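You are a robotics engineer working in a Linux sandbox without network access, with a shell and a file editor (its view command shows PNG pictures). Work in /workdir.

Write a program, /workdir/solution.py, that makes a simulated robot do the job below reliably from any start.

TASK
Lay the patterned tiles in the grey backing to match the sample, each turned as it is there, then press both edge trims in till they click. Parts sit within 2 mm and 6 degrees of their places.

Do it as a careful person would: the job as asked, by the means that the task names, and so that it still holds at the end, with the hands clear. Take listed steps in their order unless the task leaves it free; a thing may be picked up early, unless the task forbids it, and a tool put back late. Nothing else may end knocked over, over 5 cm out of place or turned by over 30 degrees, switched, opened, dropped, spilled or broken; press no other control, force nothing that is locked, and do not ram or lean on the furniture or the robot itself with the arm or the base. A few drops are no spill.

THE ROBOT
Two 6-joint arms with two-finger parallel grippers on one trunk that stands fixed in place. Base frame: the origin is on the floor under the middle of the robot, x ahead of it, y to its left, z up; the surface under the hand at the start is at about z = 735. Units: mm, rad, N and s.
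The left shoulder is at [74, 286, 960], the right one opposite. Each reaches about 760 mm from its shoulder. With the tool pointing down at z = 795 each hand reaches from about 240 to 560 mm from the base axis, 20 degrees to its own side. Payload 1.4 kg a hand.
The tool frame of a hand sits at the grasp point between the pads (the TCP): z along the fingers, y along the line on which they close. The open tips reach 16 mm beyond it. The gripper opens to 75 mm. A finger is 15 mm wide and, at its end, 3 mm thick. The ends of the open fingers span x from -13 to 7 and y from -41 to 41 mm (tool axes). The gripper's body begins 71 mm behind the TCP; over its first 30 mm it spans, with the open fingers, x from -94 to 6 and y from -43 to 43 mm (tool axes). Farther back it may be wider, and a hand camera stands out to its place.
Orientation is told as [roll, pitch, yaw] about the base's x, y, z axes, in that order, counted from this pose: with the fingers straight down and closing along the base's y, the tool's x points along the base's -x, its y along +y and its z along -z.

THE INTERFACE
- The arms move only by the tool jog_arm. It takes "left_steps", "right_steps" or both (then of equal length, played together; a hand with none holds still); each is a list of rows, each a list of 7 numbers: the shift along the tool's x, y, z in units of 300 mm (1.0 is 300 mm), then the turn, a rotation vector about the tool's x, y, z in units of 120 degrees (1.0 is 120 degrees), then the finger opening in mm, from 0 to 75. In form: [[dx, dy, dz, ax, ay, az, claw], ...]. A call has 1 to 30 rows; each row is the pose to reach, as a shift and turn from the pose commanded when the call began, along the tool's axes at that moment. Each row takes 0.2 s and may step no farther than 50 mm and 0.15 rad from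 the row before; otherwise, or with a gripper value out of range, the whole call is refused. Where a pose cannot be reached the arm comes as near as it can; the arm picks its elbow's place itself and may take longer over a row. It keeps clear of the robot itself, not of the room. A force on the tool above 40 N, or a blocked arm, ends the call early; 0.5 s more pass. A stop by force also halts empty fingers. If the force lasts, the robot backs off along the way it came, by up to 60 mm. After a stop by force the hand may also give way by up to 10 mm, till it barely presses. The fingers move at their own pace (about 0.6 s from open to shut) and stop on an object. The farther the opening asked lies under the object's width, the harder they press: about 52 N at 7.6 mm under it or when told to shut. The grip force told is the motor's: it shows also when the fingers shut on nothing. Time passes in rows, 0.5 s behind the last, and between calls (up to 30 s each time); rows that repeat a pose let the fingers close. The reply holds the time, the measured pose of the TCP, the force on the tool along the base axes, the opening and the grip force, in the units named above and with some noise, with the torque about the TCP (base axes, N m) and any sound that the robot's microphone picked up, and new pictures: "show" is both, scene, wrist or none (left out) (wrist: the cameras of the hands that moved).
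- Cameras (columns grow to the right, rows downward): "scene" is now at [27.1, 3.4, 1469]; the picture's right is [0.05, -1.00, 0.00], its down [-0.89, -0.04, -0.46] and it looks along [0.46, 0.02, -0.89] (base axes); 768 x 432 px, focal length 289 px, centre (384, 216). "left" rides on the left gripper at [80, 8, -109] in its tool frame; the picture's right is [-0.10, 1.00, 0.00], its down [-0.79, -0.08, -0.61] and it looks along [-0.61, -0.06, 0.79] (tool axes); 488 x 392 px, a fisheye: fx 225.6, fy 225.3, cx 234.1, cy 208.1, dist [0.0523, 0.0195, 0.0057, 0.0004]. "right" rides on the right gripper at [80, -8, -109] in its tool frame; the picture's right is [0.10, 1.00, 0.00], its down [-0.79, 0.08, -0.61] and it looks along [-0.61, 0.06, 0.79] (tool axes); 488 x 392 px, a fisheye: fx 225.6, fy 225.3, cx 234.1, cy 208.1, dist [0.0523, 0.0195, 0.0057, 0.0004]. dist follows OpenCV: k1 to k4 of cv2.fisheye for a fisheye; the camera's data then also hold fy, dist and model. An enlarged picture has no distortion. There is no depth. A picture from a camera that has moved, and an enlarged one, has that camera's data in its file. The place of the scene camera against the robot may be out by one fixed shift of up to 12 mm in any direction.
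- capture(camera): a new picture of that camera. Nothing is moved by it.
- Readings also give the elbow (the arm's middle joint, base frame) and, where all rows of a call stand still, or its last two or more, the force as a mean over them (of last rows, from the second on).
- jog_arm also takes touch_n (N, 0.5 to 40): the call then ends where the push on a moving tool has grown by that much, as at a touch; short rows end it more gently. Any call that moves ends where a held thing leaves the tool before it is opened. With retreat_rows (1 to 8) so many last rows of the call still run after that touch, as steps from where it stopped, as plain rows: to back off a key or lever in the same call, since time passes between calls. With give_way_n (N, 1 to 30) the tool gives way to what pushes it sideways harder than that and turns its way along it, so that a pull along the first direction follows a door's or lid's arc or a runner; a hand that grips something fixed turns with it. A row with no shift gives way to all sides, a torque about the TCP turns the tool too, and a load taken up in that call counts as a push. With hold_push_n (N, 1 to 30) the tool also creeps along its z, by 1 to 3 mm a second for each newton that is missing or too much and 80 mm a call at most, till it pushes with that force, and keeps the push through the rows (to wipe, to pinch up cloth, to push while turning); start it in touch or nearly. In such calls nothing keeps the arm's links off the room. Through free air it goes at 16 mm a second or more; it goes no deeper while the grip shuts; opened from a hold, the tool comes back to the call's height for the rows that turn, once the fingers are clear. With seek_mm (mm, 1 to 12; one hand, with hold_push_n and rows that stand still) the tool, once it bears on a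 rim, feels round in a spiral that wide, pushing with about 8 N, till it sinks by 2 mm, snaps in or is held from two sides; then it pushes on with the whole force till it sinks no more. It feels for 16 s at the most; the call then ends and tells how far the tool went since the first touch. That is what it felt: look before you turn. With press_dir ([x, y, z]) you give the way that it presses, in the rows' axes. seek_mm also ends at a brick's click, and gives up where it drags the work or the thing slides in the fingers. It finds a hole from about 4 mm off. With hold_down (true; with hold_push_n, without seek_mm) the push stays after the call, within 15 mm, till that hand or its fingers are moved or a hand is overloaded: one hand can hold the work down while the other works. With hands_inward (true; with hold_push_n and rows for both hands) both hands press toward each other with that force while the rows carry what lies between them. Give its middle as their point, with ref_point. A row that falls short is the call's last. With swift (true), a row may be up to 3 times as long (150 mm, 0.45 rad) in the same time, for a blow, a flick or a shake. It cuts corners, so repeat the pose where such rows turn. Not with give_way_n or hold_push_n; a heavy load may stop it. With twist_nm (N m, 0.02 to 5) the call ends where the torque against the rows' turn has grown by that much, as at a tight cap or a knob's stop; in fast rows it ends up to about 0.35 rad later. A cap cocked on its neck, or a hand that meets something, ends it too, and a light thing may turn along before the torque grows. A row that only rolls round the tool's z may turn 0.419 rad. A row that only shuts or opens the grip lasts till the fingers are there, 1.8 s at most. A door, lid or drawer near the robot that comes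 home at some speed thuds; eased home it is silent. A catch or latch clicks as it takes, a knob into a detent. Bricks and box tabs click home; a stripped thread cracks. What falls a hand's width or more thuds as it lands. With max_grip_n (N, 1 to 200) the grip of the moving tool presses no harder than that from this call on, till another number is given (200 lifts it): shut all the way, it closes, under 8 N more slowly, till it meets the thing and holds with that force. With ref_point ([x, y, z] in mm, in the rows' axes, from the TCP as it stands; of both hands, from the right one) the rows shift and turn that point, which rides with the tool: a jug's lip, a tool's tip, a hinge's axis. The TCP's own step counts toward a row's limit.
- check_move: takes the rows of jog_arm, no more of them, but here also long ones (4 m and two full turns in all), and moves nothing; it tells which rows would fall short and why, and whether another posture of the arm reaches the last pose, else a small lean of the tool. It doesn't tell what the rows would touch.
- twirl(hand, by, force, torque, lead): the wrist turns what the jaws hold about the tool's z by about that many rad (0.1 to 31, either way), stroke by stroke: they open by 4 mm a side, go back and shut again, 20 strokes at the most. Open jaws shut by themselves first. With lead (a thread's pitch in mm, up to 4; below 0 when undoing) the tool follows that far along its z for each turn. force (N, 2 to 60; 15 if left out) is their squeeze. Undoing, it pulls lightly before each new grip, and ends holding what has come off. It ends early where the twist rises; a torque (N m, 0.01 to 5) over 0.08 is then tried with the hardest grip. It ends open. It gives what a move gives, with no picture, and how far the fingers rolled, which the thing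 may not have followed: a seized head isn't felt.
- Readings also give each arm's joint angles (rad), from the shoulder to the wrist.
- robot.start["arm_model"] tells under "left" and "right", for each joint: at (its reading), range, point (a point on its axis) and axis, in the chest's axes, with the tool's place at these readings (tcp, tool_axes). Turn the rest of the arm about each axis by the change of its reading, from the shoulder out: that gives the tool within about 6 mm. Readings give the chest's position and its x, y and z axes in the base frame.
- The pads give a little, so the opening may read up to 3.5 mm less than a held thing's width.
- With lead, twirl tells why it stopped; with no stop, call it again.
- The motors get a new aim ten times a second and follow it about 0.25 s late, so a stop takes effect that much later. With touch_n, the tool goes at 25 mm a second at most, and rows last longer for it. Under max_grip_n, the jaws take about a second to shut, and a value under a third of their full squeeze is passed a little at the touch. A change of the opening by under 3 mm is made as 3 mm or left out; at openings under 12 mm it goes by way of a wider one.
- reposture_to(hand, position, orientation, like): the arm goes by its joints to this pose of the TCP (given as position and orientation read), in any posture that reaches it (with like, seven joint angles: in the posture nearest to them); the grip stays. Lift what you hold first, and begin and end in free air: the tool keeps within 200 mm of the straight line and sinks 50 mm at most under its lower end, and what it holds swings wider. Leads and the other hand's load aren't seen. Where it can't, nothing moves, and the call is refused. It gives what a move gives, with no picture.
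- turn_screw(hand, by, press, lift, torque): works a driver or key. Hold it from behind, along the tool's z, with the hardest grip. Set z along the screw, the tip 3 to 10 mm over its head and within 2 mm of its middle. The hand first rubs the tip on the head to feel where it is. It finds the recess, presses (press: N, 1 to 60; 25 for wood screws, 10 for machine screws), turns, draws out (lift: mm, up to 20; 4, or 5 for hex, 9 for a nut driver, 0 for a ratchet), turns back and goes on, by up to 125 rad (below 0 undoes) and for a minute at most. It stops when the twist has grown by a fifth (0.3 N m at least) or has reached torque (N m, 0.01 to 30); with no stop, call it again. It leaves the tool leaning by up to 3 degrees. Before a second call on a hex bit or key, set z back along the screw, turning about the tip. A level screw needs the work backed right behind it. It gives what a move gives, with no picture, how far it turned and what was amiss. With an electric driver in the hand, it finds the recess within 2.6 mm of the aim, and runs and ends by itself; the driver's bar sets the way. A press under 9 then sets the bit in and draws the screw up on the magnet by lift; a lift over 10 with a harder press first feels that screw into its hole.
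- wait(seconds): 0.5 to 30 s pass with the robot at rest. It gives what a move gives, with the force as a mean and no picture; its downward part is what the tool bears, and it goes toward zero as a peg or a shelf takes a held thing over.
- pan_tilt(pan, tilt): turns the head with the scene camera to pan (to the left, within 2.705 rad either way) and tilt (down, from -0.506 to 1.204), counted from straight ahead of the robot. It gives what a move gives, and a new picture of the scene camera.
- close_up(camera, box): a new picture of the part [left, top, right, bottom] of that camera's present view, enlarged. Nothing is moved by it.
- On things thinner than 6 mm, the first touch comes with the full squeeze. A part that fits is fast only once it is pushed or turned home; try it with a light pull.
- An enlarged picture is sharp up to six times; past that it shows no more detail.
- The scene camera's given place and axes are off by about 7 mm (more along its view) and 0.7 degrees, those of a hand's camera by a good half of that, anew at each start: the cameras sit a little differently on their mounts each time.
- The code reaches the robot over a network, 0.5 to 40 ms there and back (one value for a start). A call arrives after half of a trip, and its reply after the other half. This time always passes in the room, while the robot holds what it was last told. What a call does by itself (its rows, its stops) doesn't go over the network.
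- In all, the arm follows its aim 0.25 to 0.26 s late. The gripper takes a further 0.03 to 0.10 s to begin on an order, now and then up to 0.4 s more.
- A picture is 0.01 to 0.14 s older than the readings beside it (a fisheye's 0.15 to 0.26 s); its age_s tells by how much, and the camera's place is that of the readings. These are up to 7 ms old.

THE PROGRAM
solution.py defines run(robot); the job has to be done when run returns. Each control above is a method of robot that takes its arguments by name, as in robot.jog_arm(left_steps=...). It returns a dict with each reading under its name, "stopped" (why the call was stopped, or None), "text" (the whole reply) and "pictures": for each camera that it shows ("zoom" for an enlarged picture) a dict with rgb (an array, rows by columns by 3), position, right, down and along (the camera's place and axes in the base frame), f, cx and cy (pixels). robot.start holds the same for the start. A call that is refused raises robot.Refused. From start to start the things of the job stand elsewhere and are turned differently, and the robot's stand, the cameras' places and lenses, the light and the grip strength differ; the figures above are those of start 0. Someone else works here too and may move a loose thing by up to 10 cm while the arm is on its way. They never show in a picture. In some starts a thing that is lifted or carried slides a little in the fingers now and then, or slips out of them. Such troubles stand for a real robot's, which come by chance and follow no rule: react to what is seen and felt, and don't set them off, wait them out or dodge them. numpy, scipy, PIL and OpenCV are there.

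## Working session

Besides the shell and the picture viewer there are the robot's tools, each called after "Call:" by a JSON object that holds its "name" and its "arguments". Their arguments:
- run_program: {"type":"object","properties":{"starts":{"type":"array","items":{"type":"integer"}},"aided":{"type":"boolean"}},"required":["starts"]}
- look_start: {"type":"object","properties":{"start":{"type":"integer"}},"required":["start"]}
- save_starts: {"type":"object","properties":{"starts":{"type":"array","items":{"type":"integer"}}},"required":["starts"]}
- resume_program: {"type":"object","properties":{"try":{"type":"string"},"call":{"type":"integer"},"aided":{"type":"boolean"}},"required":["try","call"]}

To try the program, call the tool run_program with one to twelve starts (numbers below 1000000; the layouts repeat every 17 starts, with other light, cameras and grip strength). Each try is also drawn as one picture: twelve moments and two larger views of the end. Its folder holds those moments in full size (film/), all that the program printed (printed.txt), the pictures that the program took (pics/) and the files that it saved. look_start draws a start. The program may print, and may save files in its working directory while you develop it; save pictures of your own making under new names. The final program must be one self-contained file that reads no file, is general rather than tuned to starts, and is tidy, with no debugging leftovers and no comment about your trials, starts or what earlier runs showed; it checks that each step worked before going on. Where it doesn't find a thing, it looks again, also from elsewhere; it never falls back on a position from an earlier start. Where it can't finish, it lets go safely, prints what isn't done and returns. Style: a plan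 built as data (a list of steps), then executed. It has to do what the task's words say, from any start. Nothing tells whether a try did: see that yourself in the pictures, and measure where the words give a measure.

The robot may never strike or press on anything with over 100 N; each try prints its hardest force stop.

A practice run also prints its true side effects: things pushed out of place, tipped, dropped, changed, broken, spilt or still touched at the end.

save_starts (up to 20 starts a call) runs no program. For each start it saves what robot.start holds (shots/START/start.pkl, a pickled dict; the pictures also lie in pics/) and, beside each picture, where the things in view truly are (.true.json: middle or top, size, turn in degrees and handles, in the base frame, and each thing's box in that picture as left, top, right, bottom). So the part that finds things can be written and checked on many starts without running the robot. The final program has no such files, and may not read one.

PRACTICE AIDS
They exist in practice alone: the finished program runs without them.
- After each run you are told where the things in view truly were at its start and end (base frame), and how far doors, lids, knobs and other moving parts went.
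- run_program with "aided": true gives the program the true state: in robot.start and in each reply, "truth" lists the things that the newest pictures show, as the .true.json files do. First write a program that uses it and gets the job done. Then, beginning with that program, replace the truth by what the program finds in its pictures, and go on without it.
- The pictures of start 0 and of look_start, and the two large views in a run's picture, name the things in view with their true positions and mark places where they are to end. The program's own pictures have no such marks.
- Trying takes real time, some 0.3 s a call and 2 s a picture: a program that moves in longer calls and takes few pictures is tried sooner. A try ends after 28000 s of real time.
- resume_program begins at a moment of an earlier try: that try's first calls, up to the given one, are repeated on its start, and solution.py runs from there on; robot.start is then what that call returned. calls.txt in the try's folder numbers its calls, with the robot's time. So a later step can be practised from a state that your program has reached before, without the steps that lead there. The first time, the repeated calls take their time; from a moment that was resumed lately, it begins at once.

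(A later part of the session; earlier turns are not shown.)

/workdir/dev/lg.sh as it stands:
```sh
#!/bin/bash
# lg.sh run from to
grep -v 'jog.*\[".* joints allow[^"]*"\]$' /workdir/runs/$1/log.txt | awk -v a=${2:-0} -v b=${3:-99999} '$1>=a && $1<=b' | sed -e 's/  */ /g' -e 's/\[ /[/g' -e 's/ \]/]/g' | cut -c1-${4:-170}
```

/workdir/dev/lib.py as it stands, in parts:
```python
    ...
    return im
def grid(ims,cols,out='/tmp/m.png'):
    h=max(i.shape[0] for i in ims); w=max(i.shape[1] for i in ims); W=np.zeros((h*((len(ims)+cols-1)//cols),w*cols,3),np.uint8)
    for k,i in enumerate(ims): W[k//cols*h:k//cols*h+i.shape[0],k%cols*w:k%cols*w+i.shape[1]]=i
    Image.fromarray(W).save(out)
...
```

View /workdir/runs/026_start106/film.png

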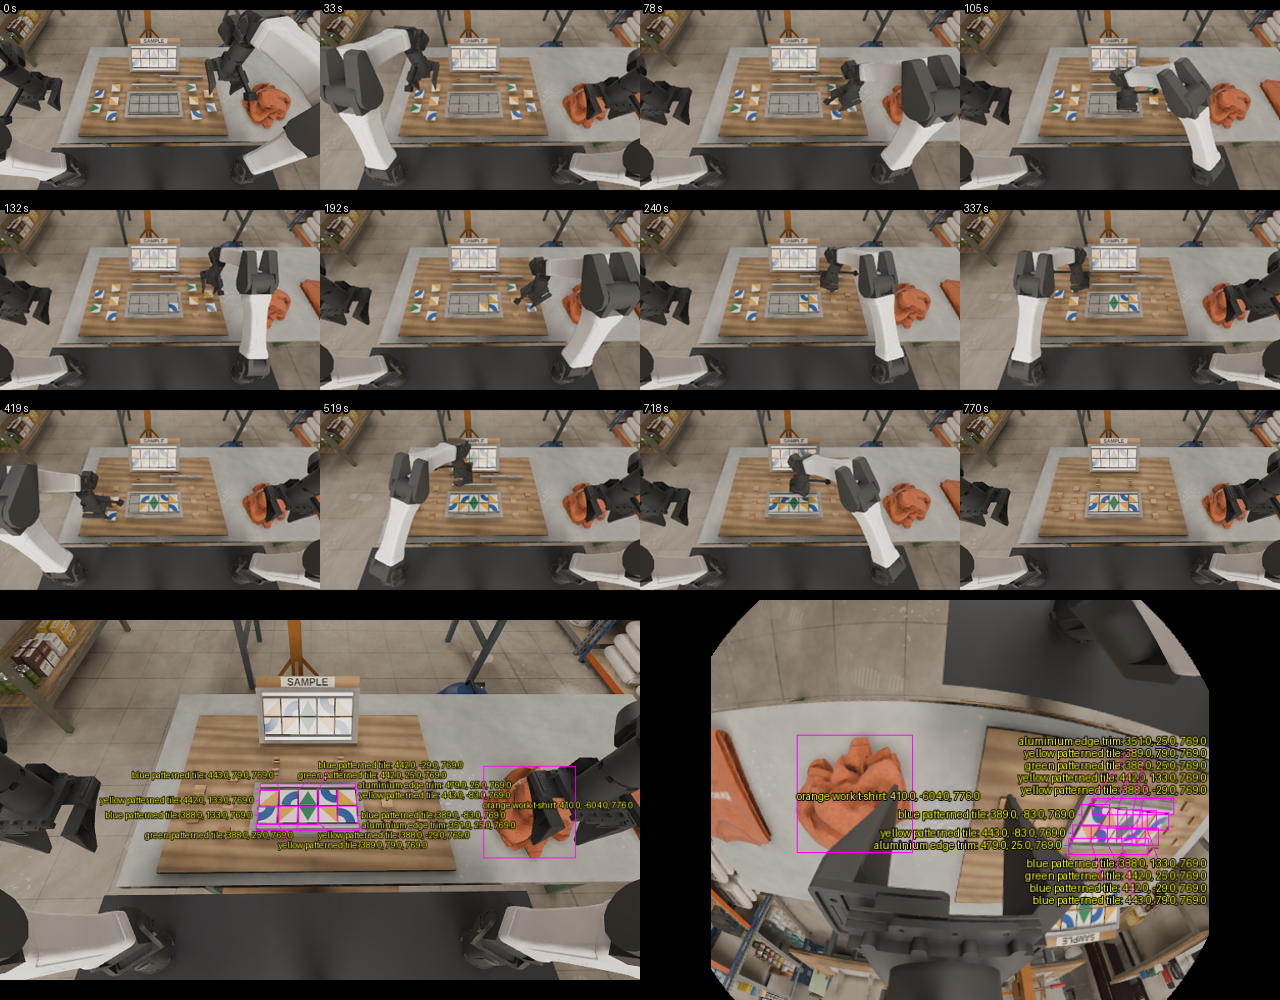

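```bash
cd /workdir; ls runs/026_start106/film; ls runs/026_start106/pics | head -5; ls runs/026_start106/pics | wc -l; for s in 102 103 104 105 106 107 108 109 110 111 112 113; do echo -n "$s: clicks "; grep -ci click runs/026_start$s/calls.txt; done; head -c 700 runs/026_start106/calls.txt
```

```text
00_0s.png
01_33s.png
02_78s.png
03_105s.png
04_132s.png
05_192s.png
06_240s.png
07_337s.png
08_419s.png
09_519s.png
10_718s.png
11_770s.png
000_left.json
000_left.png
000_right.json
000_right.png
000_scene.json
390
102: clicks 0
103: clicks 0
104: clicks 0
105: clicks 0
106: clicks 0
107: clicks 0
108: clicks 0
109: clicks 0
110: clicks 0
111: clicks 0
112: clicks 0
113: clicks 0
1 3.4 s jog_arm
2 8.1 s jog_arm
3 8.1 s close_up
4 8.2 s capture
5 12.4 s jog_arm
6 12.4 s capture
7 15.7 s jog_arm
8 15.7 s capture
9 19.9 s jog_arm
10 19.9 s capture
11 27.6 s jog_arm
12 27.6 s capture
13 32.7 s jog_arm
14 32.7 s capture
15 37.8 s jog_arm
16 37.8 s capture
17 44.3 s jog_arm
18 49.2 s jog_arm
19 49.2 s close_up
20 49.2 s capture
21 52.7 s jog_arm
22 52.7 s capture
23 56.2 s jog_arm
24 56.2 s capture
25 62.4 s jog_arm
26 62.4 s capture
27 66.6 s jog_arm
28 66.6 s capture
29 70.8 s jog_arm
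30 70.8 s capture
31 78.2 s jog_arm
32 80.6 s jog_arm
33 80.6 s close_up
34 82.5 s jog_arm
35 83.4 s jog_arm
36 84.4 s jog_arm
37 84.4 s close_up
38 85.7 s jog_arm
39 86.6 s jog_arm
40 87.5
```

```bash
cd /workdir; cat src/e_arm.py; cat dev/trace.py | head -80
```

```text
# ---------------------------------------------------------------- arms

OPEN = 75.0
ROW_UNITS = np.repeat([300.0, 120 * DEG], 3)
TIPS_BOX = [130, 110, 340, 280]
JOINT_DOUBT, BASE_DOUBT = 0.05, (15.0, 15.0, 8.0, 0.003, 0.003, 0.05)
TRAIL = np.array([2.7, 6.0, 1.5, 2.5, 3.5, 4.5]) / 1000
READING_RATIO = 120.0
SIGHTING_DOUBT = np.repeat([1.2, 0.004], 3)
STAND_FRONT, STAND_TOP = 173.0, 890.0
HAND_CORNERS = np.r_[box((-7, 7), (-23, 23), (TIP,)), box((-80, 7), (-63, 63), (-64,)), box((60, 88), (-25, 25), (-152,))]


class Trouble(Exception):
    """Something did not go as it should; the step may be tried again."""


class OutOfReach(Trouble):
    """An arm cannot get to a pose."""


class Arm:
    """One arm with its camera.  Its poses are true ones in the kit frame, as far as they are learnt."""

    def __init__(self, robot, side):
        self.robot, self.side, self.chain = robot, side, Chain(robot.start, side)
        self.base, self.first_base, self.drift = np.eye(4), np.eye(4), np.zeros(6)
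        self.offsets, self.sightings = np.zeros(6), []
        self.note(robot.start)
        self.aim, self.strain, self.opening, self.clicks = self.angles, np.zeros(6), OPEN, 0
        self.lens = Picture(robot.start["pictures"][side])
        self.mount = inv(self.chain.forward(self.angles)[0]) @ self.lens.told

    def note(self, reply):
        """Take in the readings; the tool's position refines the rounded joint angles."""
        angles = np.array(reply[self.side + "_joint angles"])[MOVING_JOINTS]
        frame, jacobian = self.chain.forward(angles)
        push = jacobian[:3]
        miss = np.array(reply[self.side + "_position"]) - frame[:3, 3]
        self.angles = angles + push.T @ np.linalg.solve(push @ push.T + READING_RATIO ** 2 * np.eye(3), miss)
        self.gap = reply[self.side + "_finger_gap"]
        self.force = np.array(reply[self.side + "_contact_force"])

    def posed(self, angles):
        return self.base @ self.chain.forward(angles + self.offsets)[0]

    def solve(self, frame):
        """The joint readings at which the tool truly has this pose."""
        return self.chain.inverse(inv(self.base) @ frame) - self.offsets

    def room(self, frame):
        return self.chain.room(self.solve(frame))

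    def intrusion(self, frame):
        """How far the hand would reach into the space that the robot keeps free before its stand."""
        corners = carry(self.chain.forward(self.solve(frame))[0], HAND_CORNERS)
        return (STAND_FRONT - corners[corners[:, 2] < STAND_TOP, 0]).max(initial=0.0)

    @property
    def tool(self):
        return self.posed(self.angles)

    @property
    def eye(self):
        return self.tool @ self.mount

    def look(self, zoom=None):
        """A new picture from the hand's camera, with the hand masked out."""
        reply = self.robot.close_up(camera=self.side, box=zoom) if zoom else self.robot.capture(camera=self.side)
        picture = Picture(next(iter(reply["pictures"].values())))
        picture.whole, picture.free = picture.free, picture.masked(inv(self.mount), hand_bodies(self.gap))
        return picture

    def look_at(self, point, radius):
        """An enlarged picture of what is within `radius` of a point."""
        point = carry(inv(self.eye), point)
        size = np.array(self.lens.free.shape[::-1])
        half = np.clip(self.lens.focal[0] * radius / norm(point), 40, 150)
        centre = np.clip(self.lens.project(point), half + 1, size - half - 1)
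        return self.look(np.round(np.r_[centre - half, centre + half]).astype(int).tolist())

    def find_fingers(self):
        """Learn where the camera sits on the hand from the outline of the open fingers."""
        picture, edges = self.look(TIPS_BOX), finger_edges(self.gap)
        facing = self.mount[:3, :3].T
        start = picture.best_shift(inv(self.mount), edges, lattice((10, 1), (10, 1), (17.5, 2.5)) @ facing, picture.whole)
        fit = picture.fit(start, edges, (3, 2, 1, 0.6), belief(8, 0.02), picture.whole)
        if fit.support > 0.78:
            self.mount = inv(fit.frame)
        return fit.support > 0.78

    def learn(self, fit, kit):
        """Improve the joints' offsets and the base's pose with one more sighting of the backing at `kit`."""
        seen = inv(self.mount @ fit.frame)
        lever = np.eye(6)
        lever[:3, 3:] = np.cross(np.eye(3), seen[:3, 3])
        lever, seen = np.kron(np.eye(2), kit[:3, :3]) @ lever, kit @ seen
        if not self.sightings:
            guess = seen @ inv(self.tool) @ self.base
            self.base = flat(0, 0, 0, heading(guess))
            self.base[:3, 3] = seen[:3, 3] - self.tool[:3, 3]
            self.first_base = self.base
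        spread = lever @ np.linalg.inv(fit.information + belief(50, 0.2)) @ lever.T + np.diag(SIGHTING_DOUBT ** 2)
        self.sightings.append((self.angles, seen, np.linalg.inv(spread)))
        prior = np.diag(np.r_[np.full(6, JOINT_DOUBT), BASE_DOUBT] ** -2.0)
        for _ in range(3):
            normal, pull = prior.copy(), -prior @ np.r_[self.offsets, self.drift]
            back = np.kron(np.eye(2), self.base[:3, :3].T)
            for angles, seen, weight in self.sightings:
                frame, jacobian = self.chain.forward(angles + self.offsets)
                rigid = np.eye(6)
                rigid[:3, 3:] = np.cross(frame[:3, 3], np.eye(3))
                jacobian = back.T @ np.c_[jacobian, rigid]
                frame = self.base @ frame
                miss = np.r_[seen[:3, 3] - frame[:3, 3], rotvec(seen[:3, :3] @ frame[:3, :3].T)]
                weight = weight / (1 + miss @ weight @ miss / 25) if len(self.sightings) > 2 else weight
                normal += jacobian.T @ weight @ jacobian
                pull += jacobian.T @ weight @ miss
            step = np.linalg.solve(normal, pull)
            self.offsets, self.drift = self.offsets + step[:6], self.drift + step[6:]
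            self.base = self.first_base @ twist(self.drift)

    def send(self, aims, opening=None, **options):
        """Aim the motors at these joint angles in turn."""
        self.opening = self.opening if opening is None else float(opening)
        frames = [self.chain.forward(self.aim)[0]]
        for angles in aims:
            last, frame = frames[-1], self.chain.forward(angles)[0]
            step = untwist(inv(last) @ frame)
            count = int(max(norm(step[:3]) / 45, norm(step[3:]) / 0.14)) + 1
            frames += [between(last, frame, (k + 1) / count) for k in range(count)]
        for first in range(0, len(frames) - 1, 30):
            steps = [untwist(inv(frames[first]) @ frame) / ROW_UNITS for frame in frames[first + 1:first + 31]]
            rows = [np.round(step, 7).tolist() + [self.opening] for step in steps]
            reply = self.robot.jog_arm(**{self.side + "_steps": rows}, **options)
            self.note(reply)
            self.clicks += any(line.startswith("heard") and ("snap" in line or "click" in line)
                               for line in reply["text"].splitlines())
            if reply["stopped"] or "out of reach" in reply["text"]:
                self.aim, self.strain = self.angles, np.zeros(6)
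                if reply["stopped"]:
                    raise Trouble(f"the {self.side} arm {reply['stopped']}")
                raise OutOfReach(f"the robot is in the way of its {self.side} arm")
        self.aim = aims[-1]

    def within_reach(self, frame):
        """The pose, drawn in level toward the shoulder as far as it has to be, if that helps."""
        inward = (carry(self.base, self.chain.points[0]) - frame[:3, 3]) * (1, 1, 0)
        for distance in range(0, 200, 4):
            nearer = pose(inward * distance / norm(inward)) @ frame
            if self.room(nearer) > 0.03:
                return nearer
        return frame

    def route(self, first, goal, pace):
        """Joint angles from the first ones to the goal's, with the tool on a straight line where it can be."""
        a, b = self.posed(first), self.posed(goal)
        count = max(norm(b[:3, 3] - a[:3, 3]) / pace, np.abs(goal - first).max() / min(0.13, pace / 150))
        count = int(1.3 * count) + 1
        stations = []
        for share in np.arange(1, count) / count:
            share = share * share * (3 - 2 * share)
            angles = first + share * (goal - first)
            frame = pose(a[:3, 3] + share * (b[:3, 3] - a[:3, 3]), self.posed(angles)[:3, :3])
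            frame = frame if self.room(frame) > 0 else self.within_reach(frame)
            stations.append(self.solve(frame) if self.room(frame) > 0 else angles)
        return stations + [goal]

    def edge(self, *frames, pace=4.0, rest=1, opening=None):
        """Shift the aim by what the tool lacks of these poses, and by as much as friction makes each joint trail."""
        goals = [self.solve(frame) for frame in frames]
        if min(map(self.chain.room, goals)) < -0.03:
            raise OutOfReach(f"the {self.side} arm does not reach that far")
        lead, last, aims = np.clip(self.aim - self.angles, -TRAIL, TRAIL), self.angles, []
        self.strain += self.aim - self.angles - lead
        self.aim = self.angles + lead
        for goal in goals:
            for angles in self.route(last, goal, pace):
                lead, last = np.clip(lead + 3 * (angles - last), -TRAIL, TRAIL), angles
                aims.append(angles + lead)
        self.send(aims + aims[-1:] * rest, opening)

    def move(self, *frames, pace=24.0, opening=None):
        """Go through free air, where nothing but friction and weight keeps the tool from its aim."""
        self.edge(*frames, pace=pace, rest=2, opening=opening)
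        self.aim, self.strain = self.angles + np.clip(self.aim - self.angles, -TRAIL, TRAIL), np.zeros(6)

    @property
    def lead(self):
        """How far the aim has run ahead of a tool that is held back."""
        return (self.posed(self.aim + self.strain) - self.tool)[:3, 3]

    def settle(self, frame, slack, most_lead=14):
        """Work against friction till the readings put the tool at this pose."""
        for attempt in range(6):
            miss = untwist(inv(self.tool) @ frame)
            if max(np.abs(miss[:3]).max(), 60 * norm(miss[3:])) < slack * (1 + attempt / 5):
                return
            self.edge(between(self.tool, frame, 0.85 if attempt else 1), pace=5)
            if norm(self.lead) > most_lead:
                raise Trouble(f"something holds the {self.side} hand back")

    def bear(self, frame, pace=6.0, rest=1, **options):
        """Aim at a pose that may lie beyond what the tool touches; the soft joints then press."""
        self.aim, self.strain = self.aim + self.strain, np.zeros(6)
        aims = self.route(self.aim, self.solve(frame), pace)
        self.send(aims + aims[-1:] * rest, **options)

    def relax(self):
        self.bear(self.tool, pace=10)

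    def grip(self, opening, squeeze=200):
        """Work the fingers while the aim stays as it is."""
        self.send([self.aim] * 3, opening, max_grip_n=squeeze)


import pickle, copy, builtins, traceback, time as _time
np.set_printoptions(precision=1, suppress=True, linewidth=200)
U = np.repeat([1, DEG], 3)
def _things(rep):
    t = rep.get('truth') or []
    return [x for x in (t.get('things', []) if isinstance(t, dict) else t) if 'shirt' not in x['name']]
class _S: seen = []; n = 0; t = 0.0; lines = []; looks = []; states = {}; job = None; fmax = 0; jogs = []
def log(*a): _S.lines.append('%4d %5.0f ' % (_S.n, _S.t) + ' '.join(str(x) for x in a))
def print(*a): log('!!', *a); builtins.print('%d %.0f' % (_S.n, _S.t), *a)
class _Robot:
    def __init__(s, r): _S.seen = [(t['name'], np.array(t['centre'])) for t in _things(r.start)]; s.r = r; s.start = r.start; s.Refused = r.Refused
    def __getattr__(s, k):
        def f(**kw):
            rep = getattr(s.r, k)(**kw); _S.n += 1; _S.t = rep.get('time_s', _S.t)
            if k == 'jog_arm':
                side = 'left' if 'left_steps' in kw else 'right'
                extra = [l for l in rep['text'].split('\n') if l and not l.startswith(('left_', 'right_', 'time', 'chest', 'head', 'truth', 'left joints', 'right joints'))]
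                F = np.array(rep[side + '_contact_force'])
                _S.jogs.append((_S.n, side, len(kw[side + '_steps']), rep[side + '_position'], F, rep[side + '_finger_gap']))
                if extra or norm(F) > 7: log('   jog', side, 'F', F, 'gap', rep[side + '_finger_gap'], extra)
            for t in _things(rep):
                c = np.array(t['centre']); key = t['name']
                if not any(n == key and norm(c - o) < 2.5 for n, o in _S.seen):
                    _S.seen.append((key, c)); l = _S.job and _S.job.load
                    if not (l and l.part.kind in key and c[2] > 771): log('      TRUTH', key, c, t.get('yaw'), t.get('tilt'))
            return rep
        return f
def _wrap(cls, name, after=None, before=None):
    old = getattr(cls, name)
    def new(self, *a, **k):
        if before: before(self, *a, **k)
        r = old(self, *a, **k)
        if after: after(self, r, *a, **k)
        return r
    setattr(cls, name, new)
def _u(T): return untwist(T) / U
def _look(a, p, zoom=None):
    j = _S.job; l = j.load
    _S.looks.append((_S.n, a.side, a.tool, a.mount, a.gap, copy.deepcopy(j.scene), l and (l.part.kind, l.in_hand)))
_wrap(Arm, 'look', _look)
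_wrap(Arm, 'find_fingers', lambda a, r: log('fingers', a.side, r, a.mount[:3, 3]))
_fb = fit_backing
def fit_backing(*a, **k): _S.fb = _fb(*a, **k); return _S.fb
_fh = fit_held_tile
def fit_held_tile(p, k, f, c):
    r = _fh(p, k, f, c); log('    heldtile %.2f' % r.support, _u(inv(f) @ r.frame)); return r
_S.rf = (None, 0, 0)
_S.fr = Fit(None, 0, 0, None); _fr = fit_trim
def fit_trim(*a, **k): _S.fr = _fr(*a, **k); return _S.fr
_fht = fit_held_trim
def fit_held_trim(*a, **k): _S.fr = _fht(*a, **k); return _S.fr
_wrap(Job, 'make_room', lambda j, r, t: log('  made room', _u(j.scene.kit)))
_rf = read_face
def read_face(*a, **k): _S.rf = _rf(*a, **k); return _S.rf
_so = stands_out
def stands_out(*a, **k): _S.so = _so(*a, **k); return _S.so
_cm = corner_misses
def corner_misses(f, g):
    r = _cm(f, g); log('      miss', _u(inv(g) @ f), 'xy %.2f' % np.abs(r[:, :2]).max()); return r
_wrap(Job, 'glimpse_backing', lambda j, r, a, p, g: log('    kit %.2f n%d' % (_S.fb.support, _S.fb.count), _u(inv(g) @ a.eye @ _S.fb.frame), 'NO' * (r is None)))
_rt = refit_tile
def refit_tile(p, k, f, l, s): _S.ft = _rt(p, k, f, l, s); _S.refits.append((_S.n, k, f, s, _S.ft.frame, _S.ft.support)); return _S.ft
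_S.refits = []
_wrap(Job, 'see_tile', lambda j, r, a, k, g, s: log('    tile %.2f %s%d %.2f' % (_S.ft.support, str(_S.rf[0])[0], _S.rf[1], _S.rf[2]), _u(inv(g) @ a.eye @ _S.ft.frame), 'NO' * (r is None), 'F', a.force))
_wrap(Job, 'scan', lambda j, r, a: log('  scan', a.side, a.tool[:3, 3].round(), 'missing', dict(j.scene.missing()), 'loose', len(j.scene.loose)))
_wrap(Job, 'find_parts', lambda j, r: log('parts', [(p.kind[0], p.frame[:3, 3].round().astype(int).tolist(), round(heading(p.frame) / DEG)) for p in j.scene.loose]))
_wrap(Job, 'read_sample', lambda j, r, s: log('sample', ' '.join(k[0] + str(q) for k, q in j.scene.wanted), _u(j.scene.sample)))
_wrap(Job, 'take_tile', None, lambda j, m: log(' take', m.tile.kind, m.tile.frame[:3, 3].round(), m.grip.side, 'pitch %.0f' % ((np.pi - tilt(m.grip.frame)) / DEG), 'cell', m.cell, m.spot is not None and m.spot[:2, 3]))
_wrap(Job, 'take_trim', None, lambda j, m: log(' take trim', 'stray' * m.trim.stray, 'lying' * m.trim.lying, m.trim.frame[:3, 3].round(), m.grip.side, 'head %.0f' % (heading(m.place) / DEG), 'lean', (m.place @ m.grip.frame)[:2, 2] / -DEG, 'off %.0f' % carry(m.grip.frame, Z * TIP)[1]))
_wrap(Job, 'see_trim', lambda j, r, a, t, s: log('    trim %.2f' % _S.fr.support, 'NO' if r is None else _u(inv(_S.tg) @ t.frame)), lambda j, a, t, s: setattr(_S, 'tg', t.frame))
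_wrap(Job, 'close_on', lambda j, r, a, *k: log('  held gap', a.gap, 'F', a.force), lambda j, a, p, *k: log('  close'))
_wrap(Job, 'see_held_trim', lambda j, r, *a: log('  held trim %.2f' % _S.fr.support, _tr(j.load.in_hand)))
def _tr(h): return np.r_[carry(inv(h), Z * TIP), np.arcsin(h[2, 1]) / DEG, np.arcsin(h[1, 2]) / DEG]
_wrap(Job, 'tongue', lambda j, r, g, l: log('      tongue', l * away(g), r[0], 'held %.1f' % r[1, 2], 'far', r[2, [0, 2]], 'F', j.load.arm.force, 'L', j.load.arm.lead))
_wrap(Job, 'spot_trim', lambda j, r, p, k, t, s: log('    spot', _u(t.frame)[[0, 1, 2, 5]], None if r is None else _u(r)[[0, 1, 2, 5]]))
_wrap(Job, 'hand_over', lambda j, r, f: log('  handed', j.load.arm.side, j.load.hold, j.load.arm.gap), lambda j, f: log('  hand over', f, j.load.hold))
_wrap(Planner, 'meeting', lambda p, r, *a: log('  meeting', _u(r[0]), _tr(inv(r[2]))))
_wrap(Arm, 'grip', lambda a, r, o, *k: len(_S.job.out) > 1 and log('    grip', a.side, o, a.gap, 'F', a.force))
```

```bash
cd /workdir; cat > /tmp/ends.py <<'E'
import sys, glob, cv2, numpy as np
tiles=[]
for d in sorted(glob.glob('runs/%s_start*'%sys.argv[1])):
    f=sorted(glob.glob(d+'/film/*.png'))[-1]
    im=cv2.imread(f); h,w=im.shape[:2]
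    c=im[int(h*.08):int(h*.78), int(w*.30):int(w*.66)]
    c=cv2.resize(c,(345,378),interpolation=cv2.INTER_CUBIC)
    cv2.putText(c,d.split('start')[1],(4,18),0,.6,(0,255,255),2); tiles.append(c)
while len(tiles)%4: tiles.append(np.zeros_like(tiles[0]))
cv2.imwrite('/tmp/m.png',np.vstack([np.hstack(tiles[i:i+4]) for i in range(0,len(tiles),4)]))
E
python3 /tmp/ends.py 026
```

```text
(no output)
```

View /tmp/m.png

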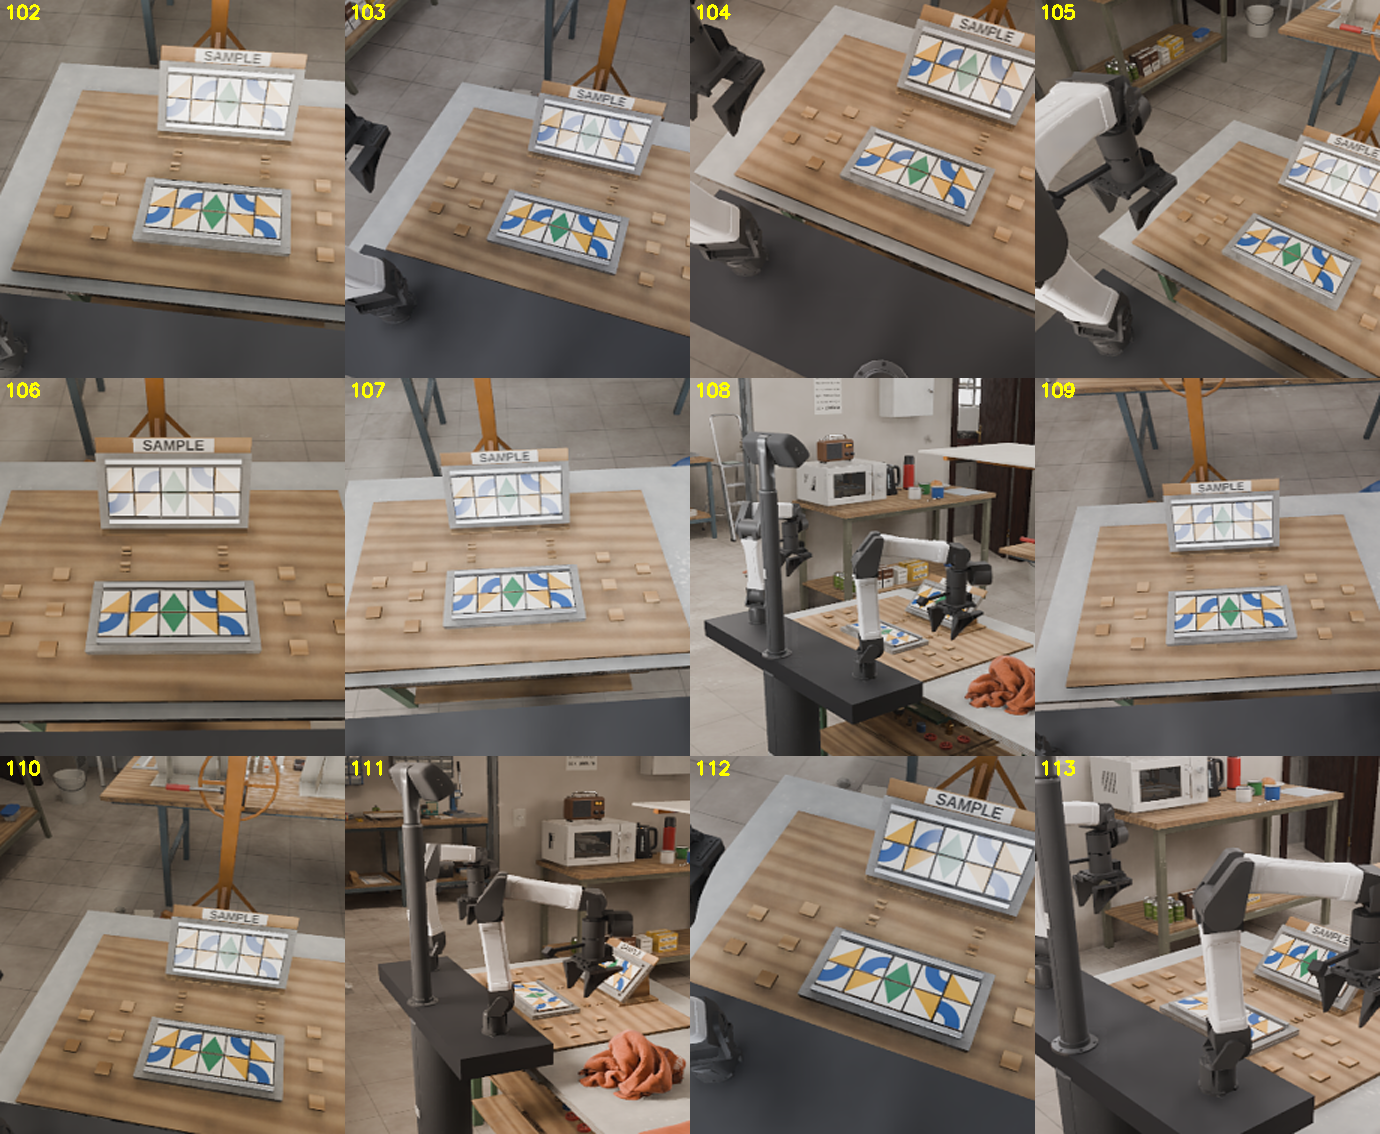

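```bash
cd /workdir; dev/lg.sh 025_start87 520 610 130 | grep -v "kit 0" | head -70
```

```text
 520 729 tongue -1 [-3. 134.9 -6.6] held -1.9 far [-4.9 8.7] F [1.4 -0.9 0.2] L [-1. 2.4 0.4]
 522 731 tongue -1 [-3.4 135.2 -6.] held -4.3 far [-2.7 -0.2] F [0.9 -1.2 2.2] L [-0.2 2.7 0.5]
 523 733 TRUTH aluminium edge trim [351. 125. 770.] -90.0 1
 524 733 tongue -1 [-3.9 135. -6.4] held -6.0 far [-3.5 -5.] F [0.4 -0.7 1.8] L [-0.1 4.2 -2.]
 526 735 jog left F [-2.1 1.5 11.] gap 9.9 []
 527 736 jog left F [-4.7 1.4 15.8] gap 9.9 []
 528 737 jog left F [-4.8 2.2 19.8] gap 9.9 ['heard: snap']
 529 739 pushed; clicks 1
 530 740 let go
 531 742 STEP make the near trim click
 531 742 STEP press the far trim into its slot
 531 742 take trim [133. -49. 3.] left head -4 lean [-3.3 10.1] off 38
 533 746 trim 1.00 [-0.2 0.5 0.1 -0. 0. 0.3]
 538 751 kit 1.00 n343 [1.8 0.9 0.5 0. -0.4 -0.3] 
 538 751 trim 1.00 [-0.1 -0.8 0. 0. 0. -0.1]
 540 754 jog left F [-6.9 3.4 0.2] gap 24.9 []
 541 755 close
 543 759 held gap 9.9 F [0.5 -1.1 -0.3]
 545 765 FAULT trim [58.1 -12.3 46.6 -0.4 -13.1 -0.9]
 547 768 !! press the far trim into its slot: forced drop
 547 768 recover
 553 775 spot [58.7 -12.2 47.7 -0.9] [58.7 -12.2 21. 0.2]
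 553 775 scan left [59. -14. 140.] missing {} loose 1
 553 775 take trim stray [59. -12. 21.] left head 0 lean [-0. -0.] off 44
 555 778 kit 1.00 n394 [1.6 2.1 -0.3 0.1 -0.8 0.2] 
 555 778 spot [58.7 -12.2 21. 0.2] None
 555 778 trim 1.00 NO
 557 780 kit 1.00 n311 [1.3 3.1 -0.3 0.3 -0.6 0.1] 
 557 780 spot [58.7 -12.2 21. 0.2] None
 557 780 trim 1.00 NO
 559 782 spot [58.7 -12.2 21. 0.2] None
 559 782 trim 1.00 NO
 561 785 kit 1.00 n178 [1.3 3.3 0.2 0.1 -0.4 0.3] 
 561 785 spot [58.7 -12.2 21. 0.2] [62.7 -12.2 18. 1.7]
 561 785 trim 1.00 [4. 0. -3. 0. 0. 1.5]
 564 792 spot [62.7 -12.2 18. 1.7] None
 564 792 trim 1.00 NO
 564 792 !! press the far trim into its slot: the trim is not where it was
 564 792 recover
 570 799 spot [62.7 -12.2 18. 1.7] [59.1 31.7 21. 0.2]
 570 799 scan left [59. -12. 137.] missing {} loose 1
 570 799 take trim stray [59. 32. 21.] left head 0 lean [-0. -0.] off 64
 572 802 kit 1.00 n275 [1.4 2.7 -0.1 0.3 -0.6 0.2] 
 572 802 spot [59.1 31.7 21. 0.2] None
 572 802 trim 1.00 NO
 574 804 kit 1.00 n162 [0.3 2.4 0.5 0.2 -0.2 0.] 
 574 804 spot [59.1 31.7 21. 0.2] None
 574 804 trim 1.00 NO
 576 806 spot [59.1 31.7 21. 0.2] None
 576 806 trim 1.00 NO
 578 809 kit 1.00 n75 [0.7 5.1 0.7 0.4 0.1 0.] NO
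 578 809 spot [59.1 31.7 21. 0.2] None
 578 809 trim 1.00 NO
 578 809 !! press the far trim into its slot: the trim is not where it was
 578 809 recover
 583 817 spot [59.1 31.7 21. 0.2] None
 583 817 scan left [58. 31. 135.] missing {'trim': 1} loose 0
 585 822 spot [59.1 31.7 21. 0.2] [56.7 17.3 21. 4.2]
 585 822 scan left [63. 31. 137.] missing {} loose 1
 585 822 take trim stray [57. 17. 21.] left head 4 lean [-0.7 9.9] off 58
 587 827 spot [56.7 17.3 21. 4.2] None
 587 827 trim 1.00 NO
 589 829 spot [56.7 17.3 21. 4.2] None
 589 829 trim 1.00 NO
 591 831 spot [56.7 17.3 21. 4.2] None
 591 831 trim 1.00 NO
 593 834 spot [56.7 17.3 21. 4.2] [58.2 17.4 21. 0.7]
 593 834 trim 1.00 [1.5 0. 0. 0. 0. -3.5]
 595 840 spot [58.2 17.4 21. 0.7] None
 595 840 trim 1.00 NO
```

```bash
cd /workdir; cat dev/fault3.py; cat /tmp/t9.py; sed -n 80,200p dev/trace.py
```

```text
_rng = None; _dropped = set()
def _seed(j):
    global _rng
    if _rng is None: _rng = np.random.default_rng(int(abs(j.arms['left'].robot.start['left_position'][0]) * 1000 + abs(j.arms['right'].robot.start['right_position'][1]) * 10) + SALT)
    return _rng
SALT = 0
def _drop(j, slot):
    l = j.load; r = _seed(j); key = len(j.scene.slotted)
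    if key not in _dropped:
        _dropped.add(key)
        end = raised(j.scene.kit @ beside(slot, l.frame), 16); share = r.uniform(0, 1)
        goal = between(l.frame, end, share); goal[2, 3] = max(goal[2, 3], 42)
        for roll in r.choice([-1, 1]) * np.array([ROLL, -ROLL, 0]):
            tool = goal @ pose(rotation=turn(Y * roll * DEG)) @ inv(l.in_hand)
            if l.arm.room(tool) > 0.03: break
        j.travel(l.arm, tool, pace=9); log('FAULT trim', _u(l.frame)); l.arm.grip(18); l.arm.grip(0)
        raise Trouble('forced drop')
ROLL = 12
_wrap(Job, 'level_trim', None, _drop)
def print(*a):
    log('!!', *a)
    if 'forced' not in str(a[0]): builtins.print('%d' % _S.n, str(a[0])[:110] if 'Traceback' not in str(a[0]) else a[0])
exec(open('dev/lib.py').read())
run=sys.argv[1]; ims=[]
def dbg(picture,kit,marks,guess,spread):
    m,rim=(points[picture.in_view(kit,points)] for points in (marks,RIM))
    shade,white=(picture.read(picture.rgb,picture.project(carry(kit,points)))[:,0] for points in (m,rim))
    shade/=np.median(white,axis=0)+1; level=shade.mean(axis=1)
    grey=(level>np.where(m[:,2]<0,0.4,0.8))&np.all(shade@TINTS.T<np.outer(level,GREY_TINTS),axis=1)
    r=_f(picture,kit,marks,guess,spread)
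    it=[(kit,m[grey][::1],(255,0,0)),(kit,m[~grey][::3],(0,200,0))]+([] if r is None else [(kit@r,TRIM_FINE.points,(0,0,255))])
    ims.append(draw(picture,it,2)[:600,150:830]); return r
_f=fit_fallen_trim; fit_fallen_trim=dbg
for n in sys.argv[2:]:
    n,sp=n.split(':'); p,tool,mount,sc,ld=look(run,int(n)); eye=tool@mount
    fit=fit_backing(p,inv(eye)@sc.kit,sc.fitted()); plane=fit.frame@inv(sc.kit)
    j=Lookout.__new__(Lookout); j.scene=sc; t=[x for x in sc.loose if x.stray][0]
    j.spot_trim(p,plane,t,(14,120) if sp=='w' else (4,5))
grid(ims,3)
_wrap(Arm, 'grip', lambda a, r, o, *k: len(_S.job.out) > 1 and log('    grip', a.side, o, a.gap, 'F', a.force))
_wrap(Job, 'level_trim', lambda j, r, s: log('  levelled', _tr(j.load.in_hand), 'depth %.1f' % j.load.depth))
_wrap(Job, 'push', lambda j, r, a, *k: log('  pushed; clicks', a.clicks))
_wrap(Job, 'shove', lambda j, r, *a: log('  NUDGED'))
_wrap(Job, 'reach_for', lambda j, r, t, f, *a: log('  reach', t, r[0].side, _u(f)[[0, 1, 2, 5]], 'lean %.0f' % ((np.pi - tilt(r[1])) / DEG)))
_wrap(Job, 'let_go', lambda j, r, *a: log('  let go'))
_wrap(Job, 'recover', None, lambda j: log(' recover'))
_init = Job.__init__
def _i(j, r): _init(j, r); _S.job = j
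Job.__init__ = _i
_perform = perform
def _state(job):
    robots = [a.robot for a in job.arms.values()]
    for a in job.arms.values(): a.robot = None
    lens = [a.lens for a in job.arms.values()]
    for a in job.arms.values(): a.lens = None
    try:
        d = dict(arms={k: {n: v for n, v in vars(a).items() if n not in ('chain', 'robot', 'lens')} for k, a in job.arms.items()}, out=list(job.out),
                 scene={**vars(job.scene), 'loose': [(p.kind, p.frame, p.stray, p.lying) for p in job.scene.loose]})
        return pickle.dumps(d)
    finally:
        for a, r, l in zip(job.arms.values(), robots, lens): a.robot, a.lens = r, l
def perform(job, step, refused):
    log('STEP', step.title); _S.states[step.title] = (_S.n, _state(job)); return _perform(job, step, refused)
_run = run
def run(robot):
    try: _run(_Robot(robot))
    except Exception: print(traceback.format_exc())
    finally:
        open('log.txt', 'w').write('\n'.join(_S.lines) + '\n')
        looks = [(*l[:5], {**vars(l[5]), 'loose': [(p.kind, p.frame, p.stray, p.lying) for p in l[5].loose]}, l[6]) for l in _S.looks]
        pickle.dump((looks, _S.states, _S.jogs, _S.refits), open('trace.pkl', 'wb'))
```

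```bash
cd /workdir; grep "TRUTH alu" runs/025_start87/log.txt | tail -4; python3 /tmp/t9.py 025_start87 555:w 557:w 561:w 564:n 572:w 587:w 2>&1 | tail -3
```

```text
 368   497       TRUTH aluminium edge trim [252. -11. 752.] -91.0 90
 523   733       TRUTH aluminium edge trim [351. 125. 770.] -90.0 1
```

View /tmp/m.png

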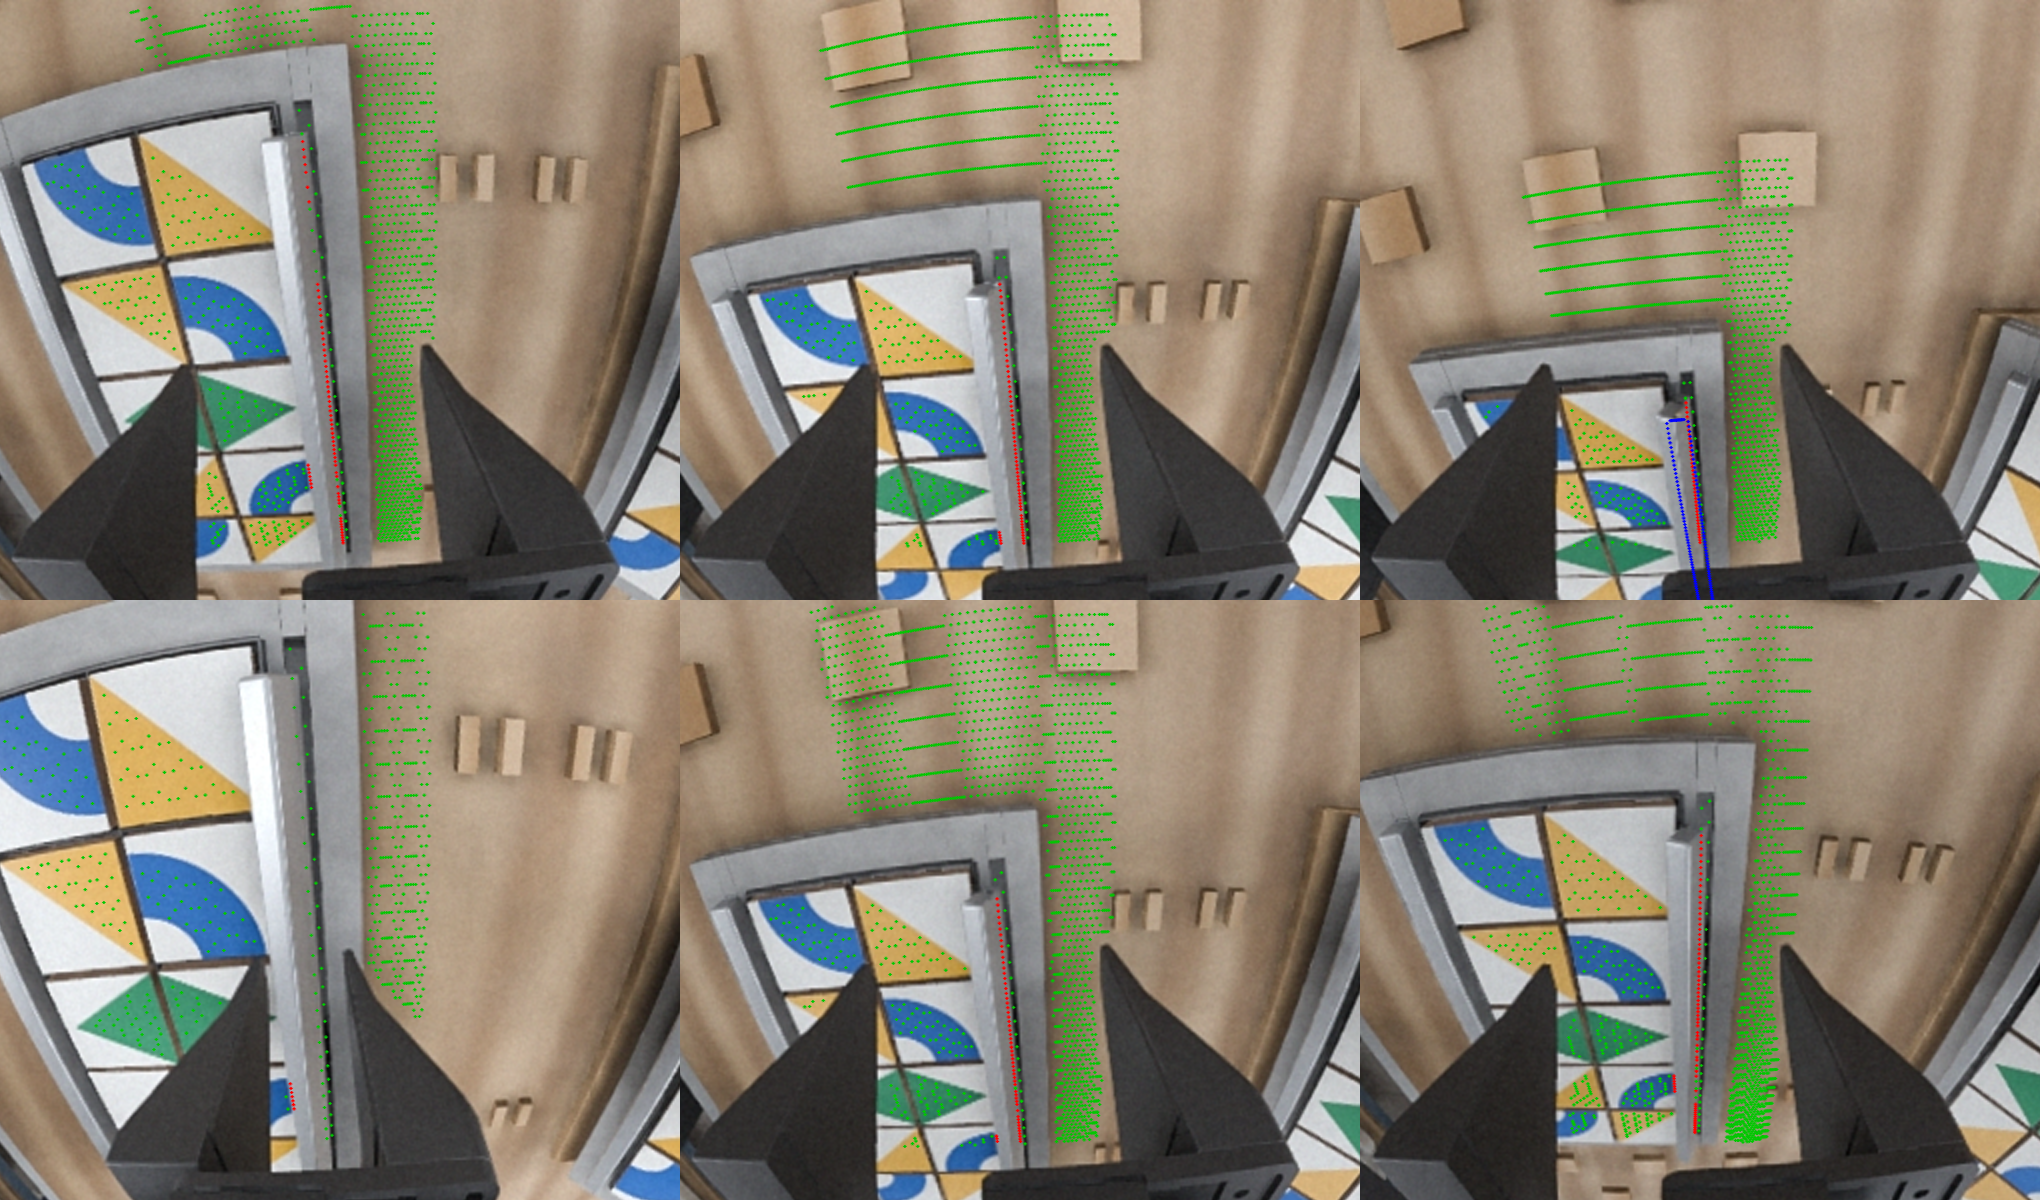

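```bash
cd /workdir; dev/lg.sh 025_start94 520 700 120 | grep -v -e "kit [01]" -e "trim 1.00" -e "trim 0\." -e recover| sed -n '/FAULT/,$p' | head -64
```

```text
 535 697 FAULT trim [54.1 -0.5 43.5 0.2 -11.5 0.1]
 537 700 !! press the far trim into its slot: forced drop
 543 707 spot [53.8 -1.5 45.7 -0.1] None
 543 707 scan left [54. -4. 138.] missing {'trim': 1} loose 0
 545 712 spot [53.8 -1.5 45.7 -0.1] [53.8 -1.5 29. 0.9]
 545 712 scan left [55. -4. 138.] missing {} loose 1
 545 712 take trim stray [54. -2. 29.] left head 1 lean [-0.2 9.9] off 38
 547 717 spot [53.8 -1.5 29. 0.9] [64.2 16.6 18. 1.9]
 549 719 spot [64.2 16.6 18. 1.9] None
 549 719 !! press the far trim into its slot: the trim is not where it was
 555 726 spot [64.2 16.6 18. 1.9] [62.2 16.6 18. 7.9]
 555 726 scan left [64. 15. 138.] missing {} loose 1
 555 726 take trim stray [62. 17. 18.] left head 8 lean [-0. -0.] off 64
 557 729 spot [62.2 16.6 18. 7.9] [65.2 17. 18. 6.4]
 560 732 spot [65.2 17. 18. 6.4] None
 560 732 !! press the far trim into its slot: the trim is not where it was
 566 739 spot [65.2 17. 18. 6.4] None
 566 739 scan left [65. 14. 136.] missing {'trim': 1} loose 0
 568 744 spot [65.2 17. 18. 6.4] [58.7 16.3 21. -3.6]
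 568 744 scan left [68. 17. 139.] missing {} loose 1
 568 744 take trim stray [59. 16. 21.] left head -4 lean [0.6 9.9] off 58
 570 748 spot [58.7 16.3 21. -3.6] [65.2 15.8 18. -1.6]
 572 751 spot [65.2 15.8 18. -1.6] [65.2 15.8 18. -0.6]
 578 757 !! press the far trim into its slot: something holds the left hand back
 581 761 take trim stray [65. 16. 18.] left head -1 lean [-0. -0.] off 44
 583 763 spot [65.2 15.8 18. -0.6] [65.7 15.8 18. 2.9]
 585 765 spot [65.7 15.8 18. 2.9] None
 585 765 !! press the far trim into its slot: the trim is not where it was
 591 772 spot [65.7 15.8 18. 2.9] [62.7 15.7 18. 4.9]
 591 772 scan left [64. 15. 137.] missing {} loose 1
 591 772 take trim stray [63. 16. 18.] left head 5 lean [-0.9 9.9] off 38
 593 774 spot [62.7 15.7 18. 4.9] [67.7 16.1 21. 4.9]
 595 777 spot [67.7 16.1 21. 4.9] None
 595 777 !! press the far trim into its slot: the trim is not where it was
 601 784 spot [67.7 16.1 21. 4.9] [60.7 15.5 21. 7.9]
 601 784 scan left [69. 14. 135.] missing {} loose 1
 601 784 take trim stray [61. 16. 21.] left head 8 lean [-2.7 19.4] off 39
 603 786 spot [60.7 15.5 21. 7.9] [66.2 16.3 18. 4.9]
 606 789 spot [66.2 16.3 18. 4.9] [62.2 15.9 18. 3.9]
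 609 793 close
 610 794 !! press the far trim into its slot: the trim is not standing
 613 798 take trim stray lying [62. 16. 19.] left head 4 lean [-1.3 19.5] off 59
 615 800 spot [62.2 15.9 19. 3.9] [72.7 16.7 19. 3.9]
 618 803 spot [72.7 16.7 19. 3.9] [68.7 16.4 19. 2.9]
 624 809 close
 625 810 !! press the far trim into its slot: the fingers did not get hold of the trim part
 631 818 spot [68.7 16.4 19. 2.9] None
 631 818 scan left [69. 15. 137.] missing {'trim': 1} loose 0
 633 823 spot [68.7 16.4 19. 2.9] [57.8 14.3 21. 2.9]
 633 823 scan left [72. 15. 136.] missing {} loose 1
 633 823 take trim stray [58. 14. 21.] left head 3 lean [-0. -0.] off 64
 635 828 spot [57.8 14.3 21. 2.9] [63.8 14.6 18. 2.9]
 637 830 spot [63.8 14.6 18. 2.9] None
 637 830 !! press the far trim into its slot: the trim is not where it was
 643 837 spot [63.8 14.6 18. 2.9] None
 643 837 scan left [63. 13. 138.] missing {'trim': 1} loose 0
 645 842 spot [63.8 14.6 18. 2.9] [60.8 14. 21. -0.1]
 645 842 scan left [64. 13. 136.] missing {} loose 1
 645 842 take trim stray [61. 14. 21.] right head 180 lean [-0. -19.6] off 39
 649 854 spot [60.8 14. 21. 179.9] None
 651 856 spot [60.8 14. 21. 179.9] [62.5 -9.5 18. 179.4]
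 654 860 spot [62.5 -9.5 18. 179.4] None
 654 860 !! press the far trim into its slot: the trim is not where it was
 660 867 spot [62.5 -9.5 18. 179.4] [58.5 -9.5 21. 176.9]
```

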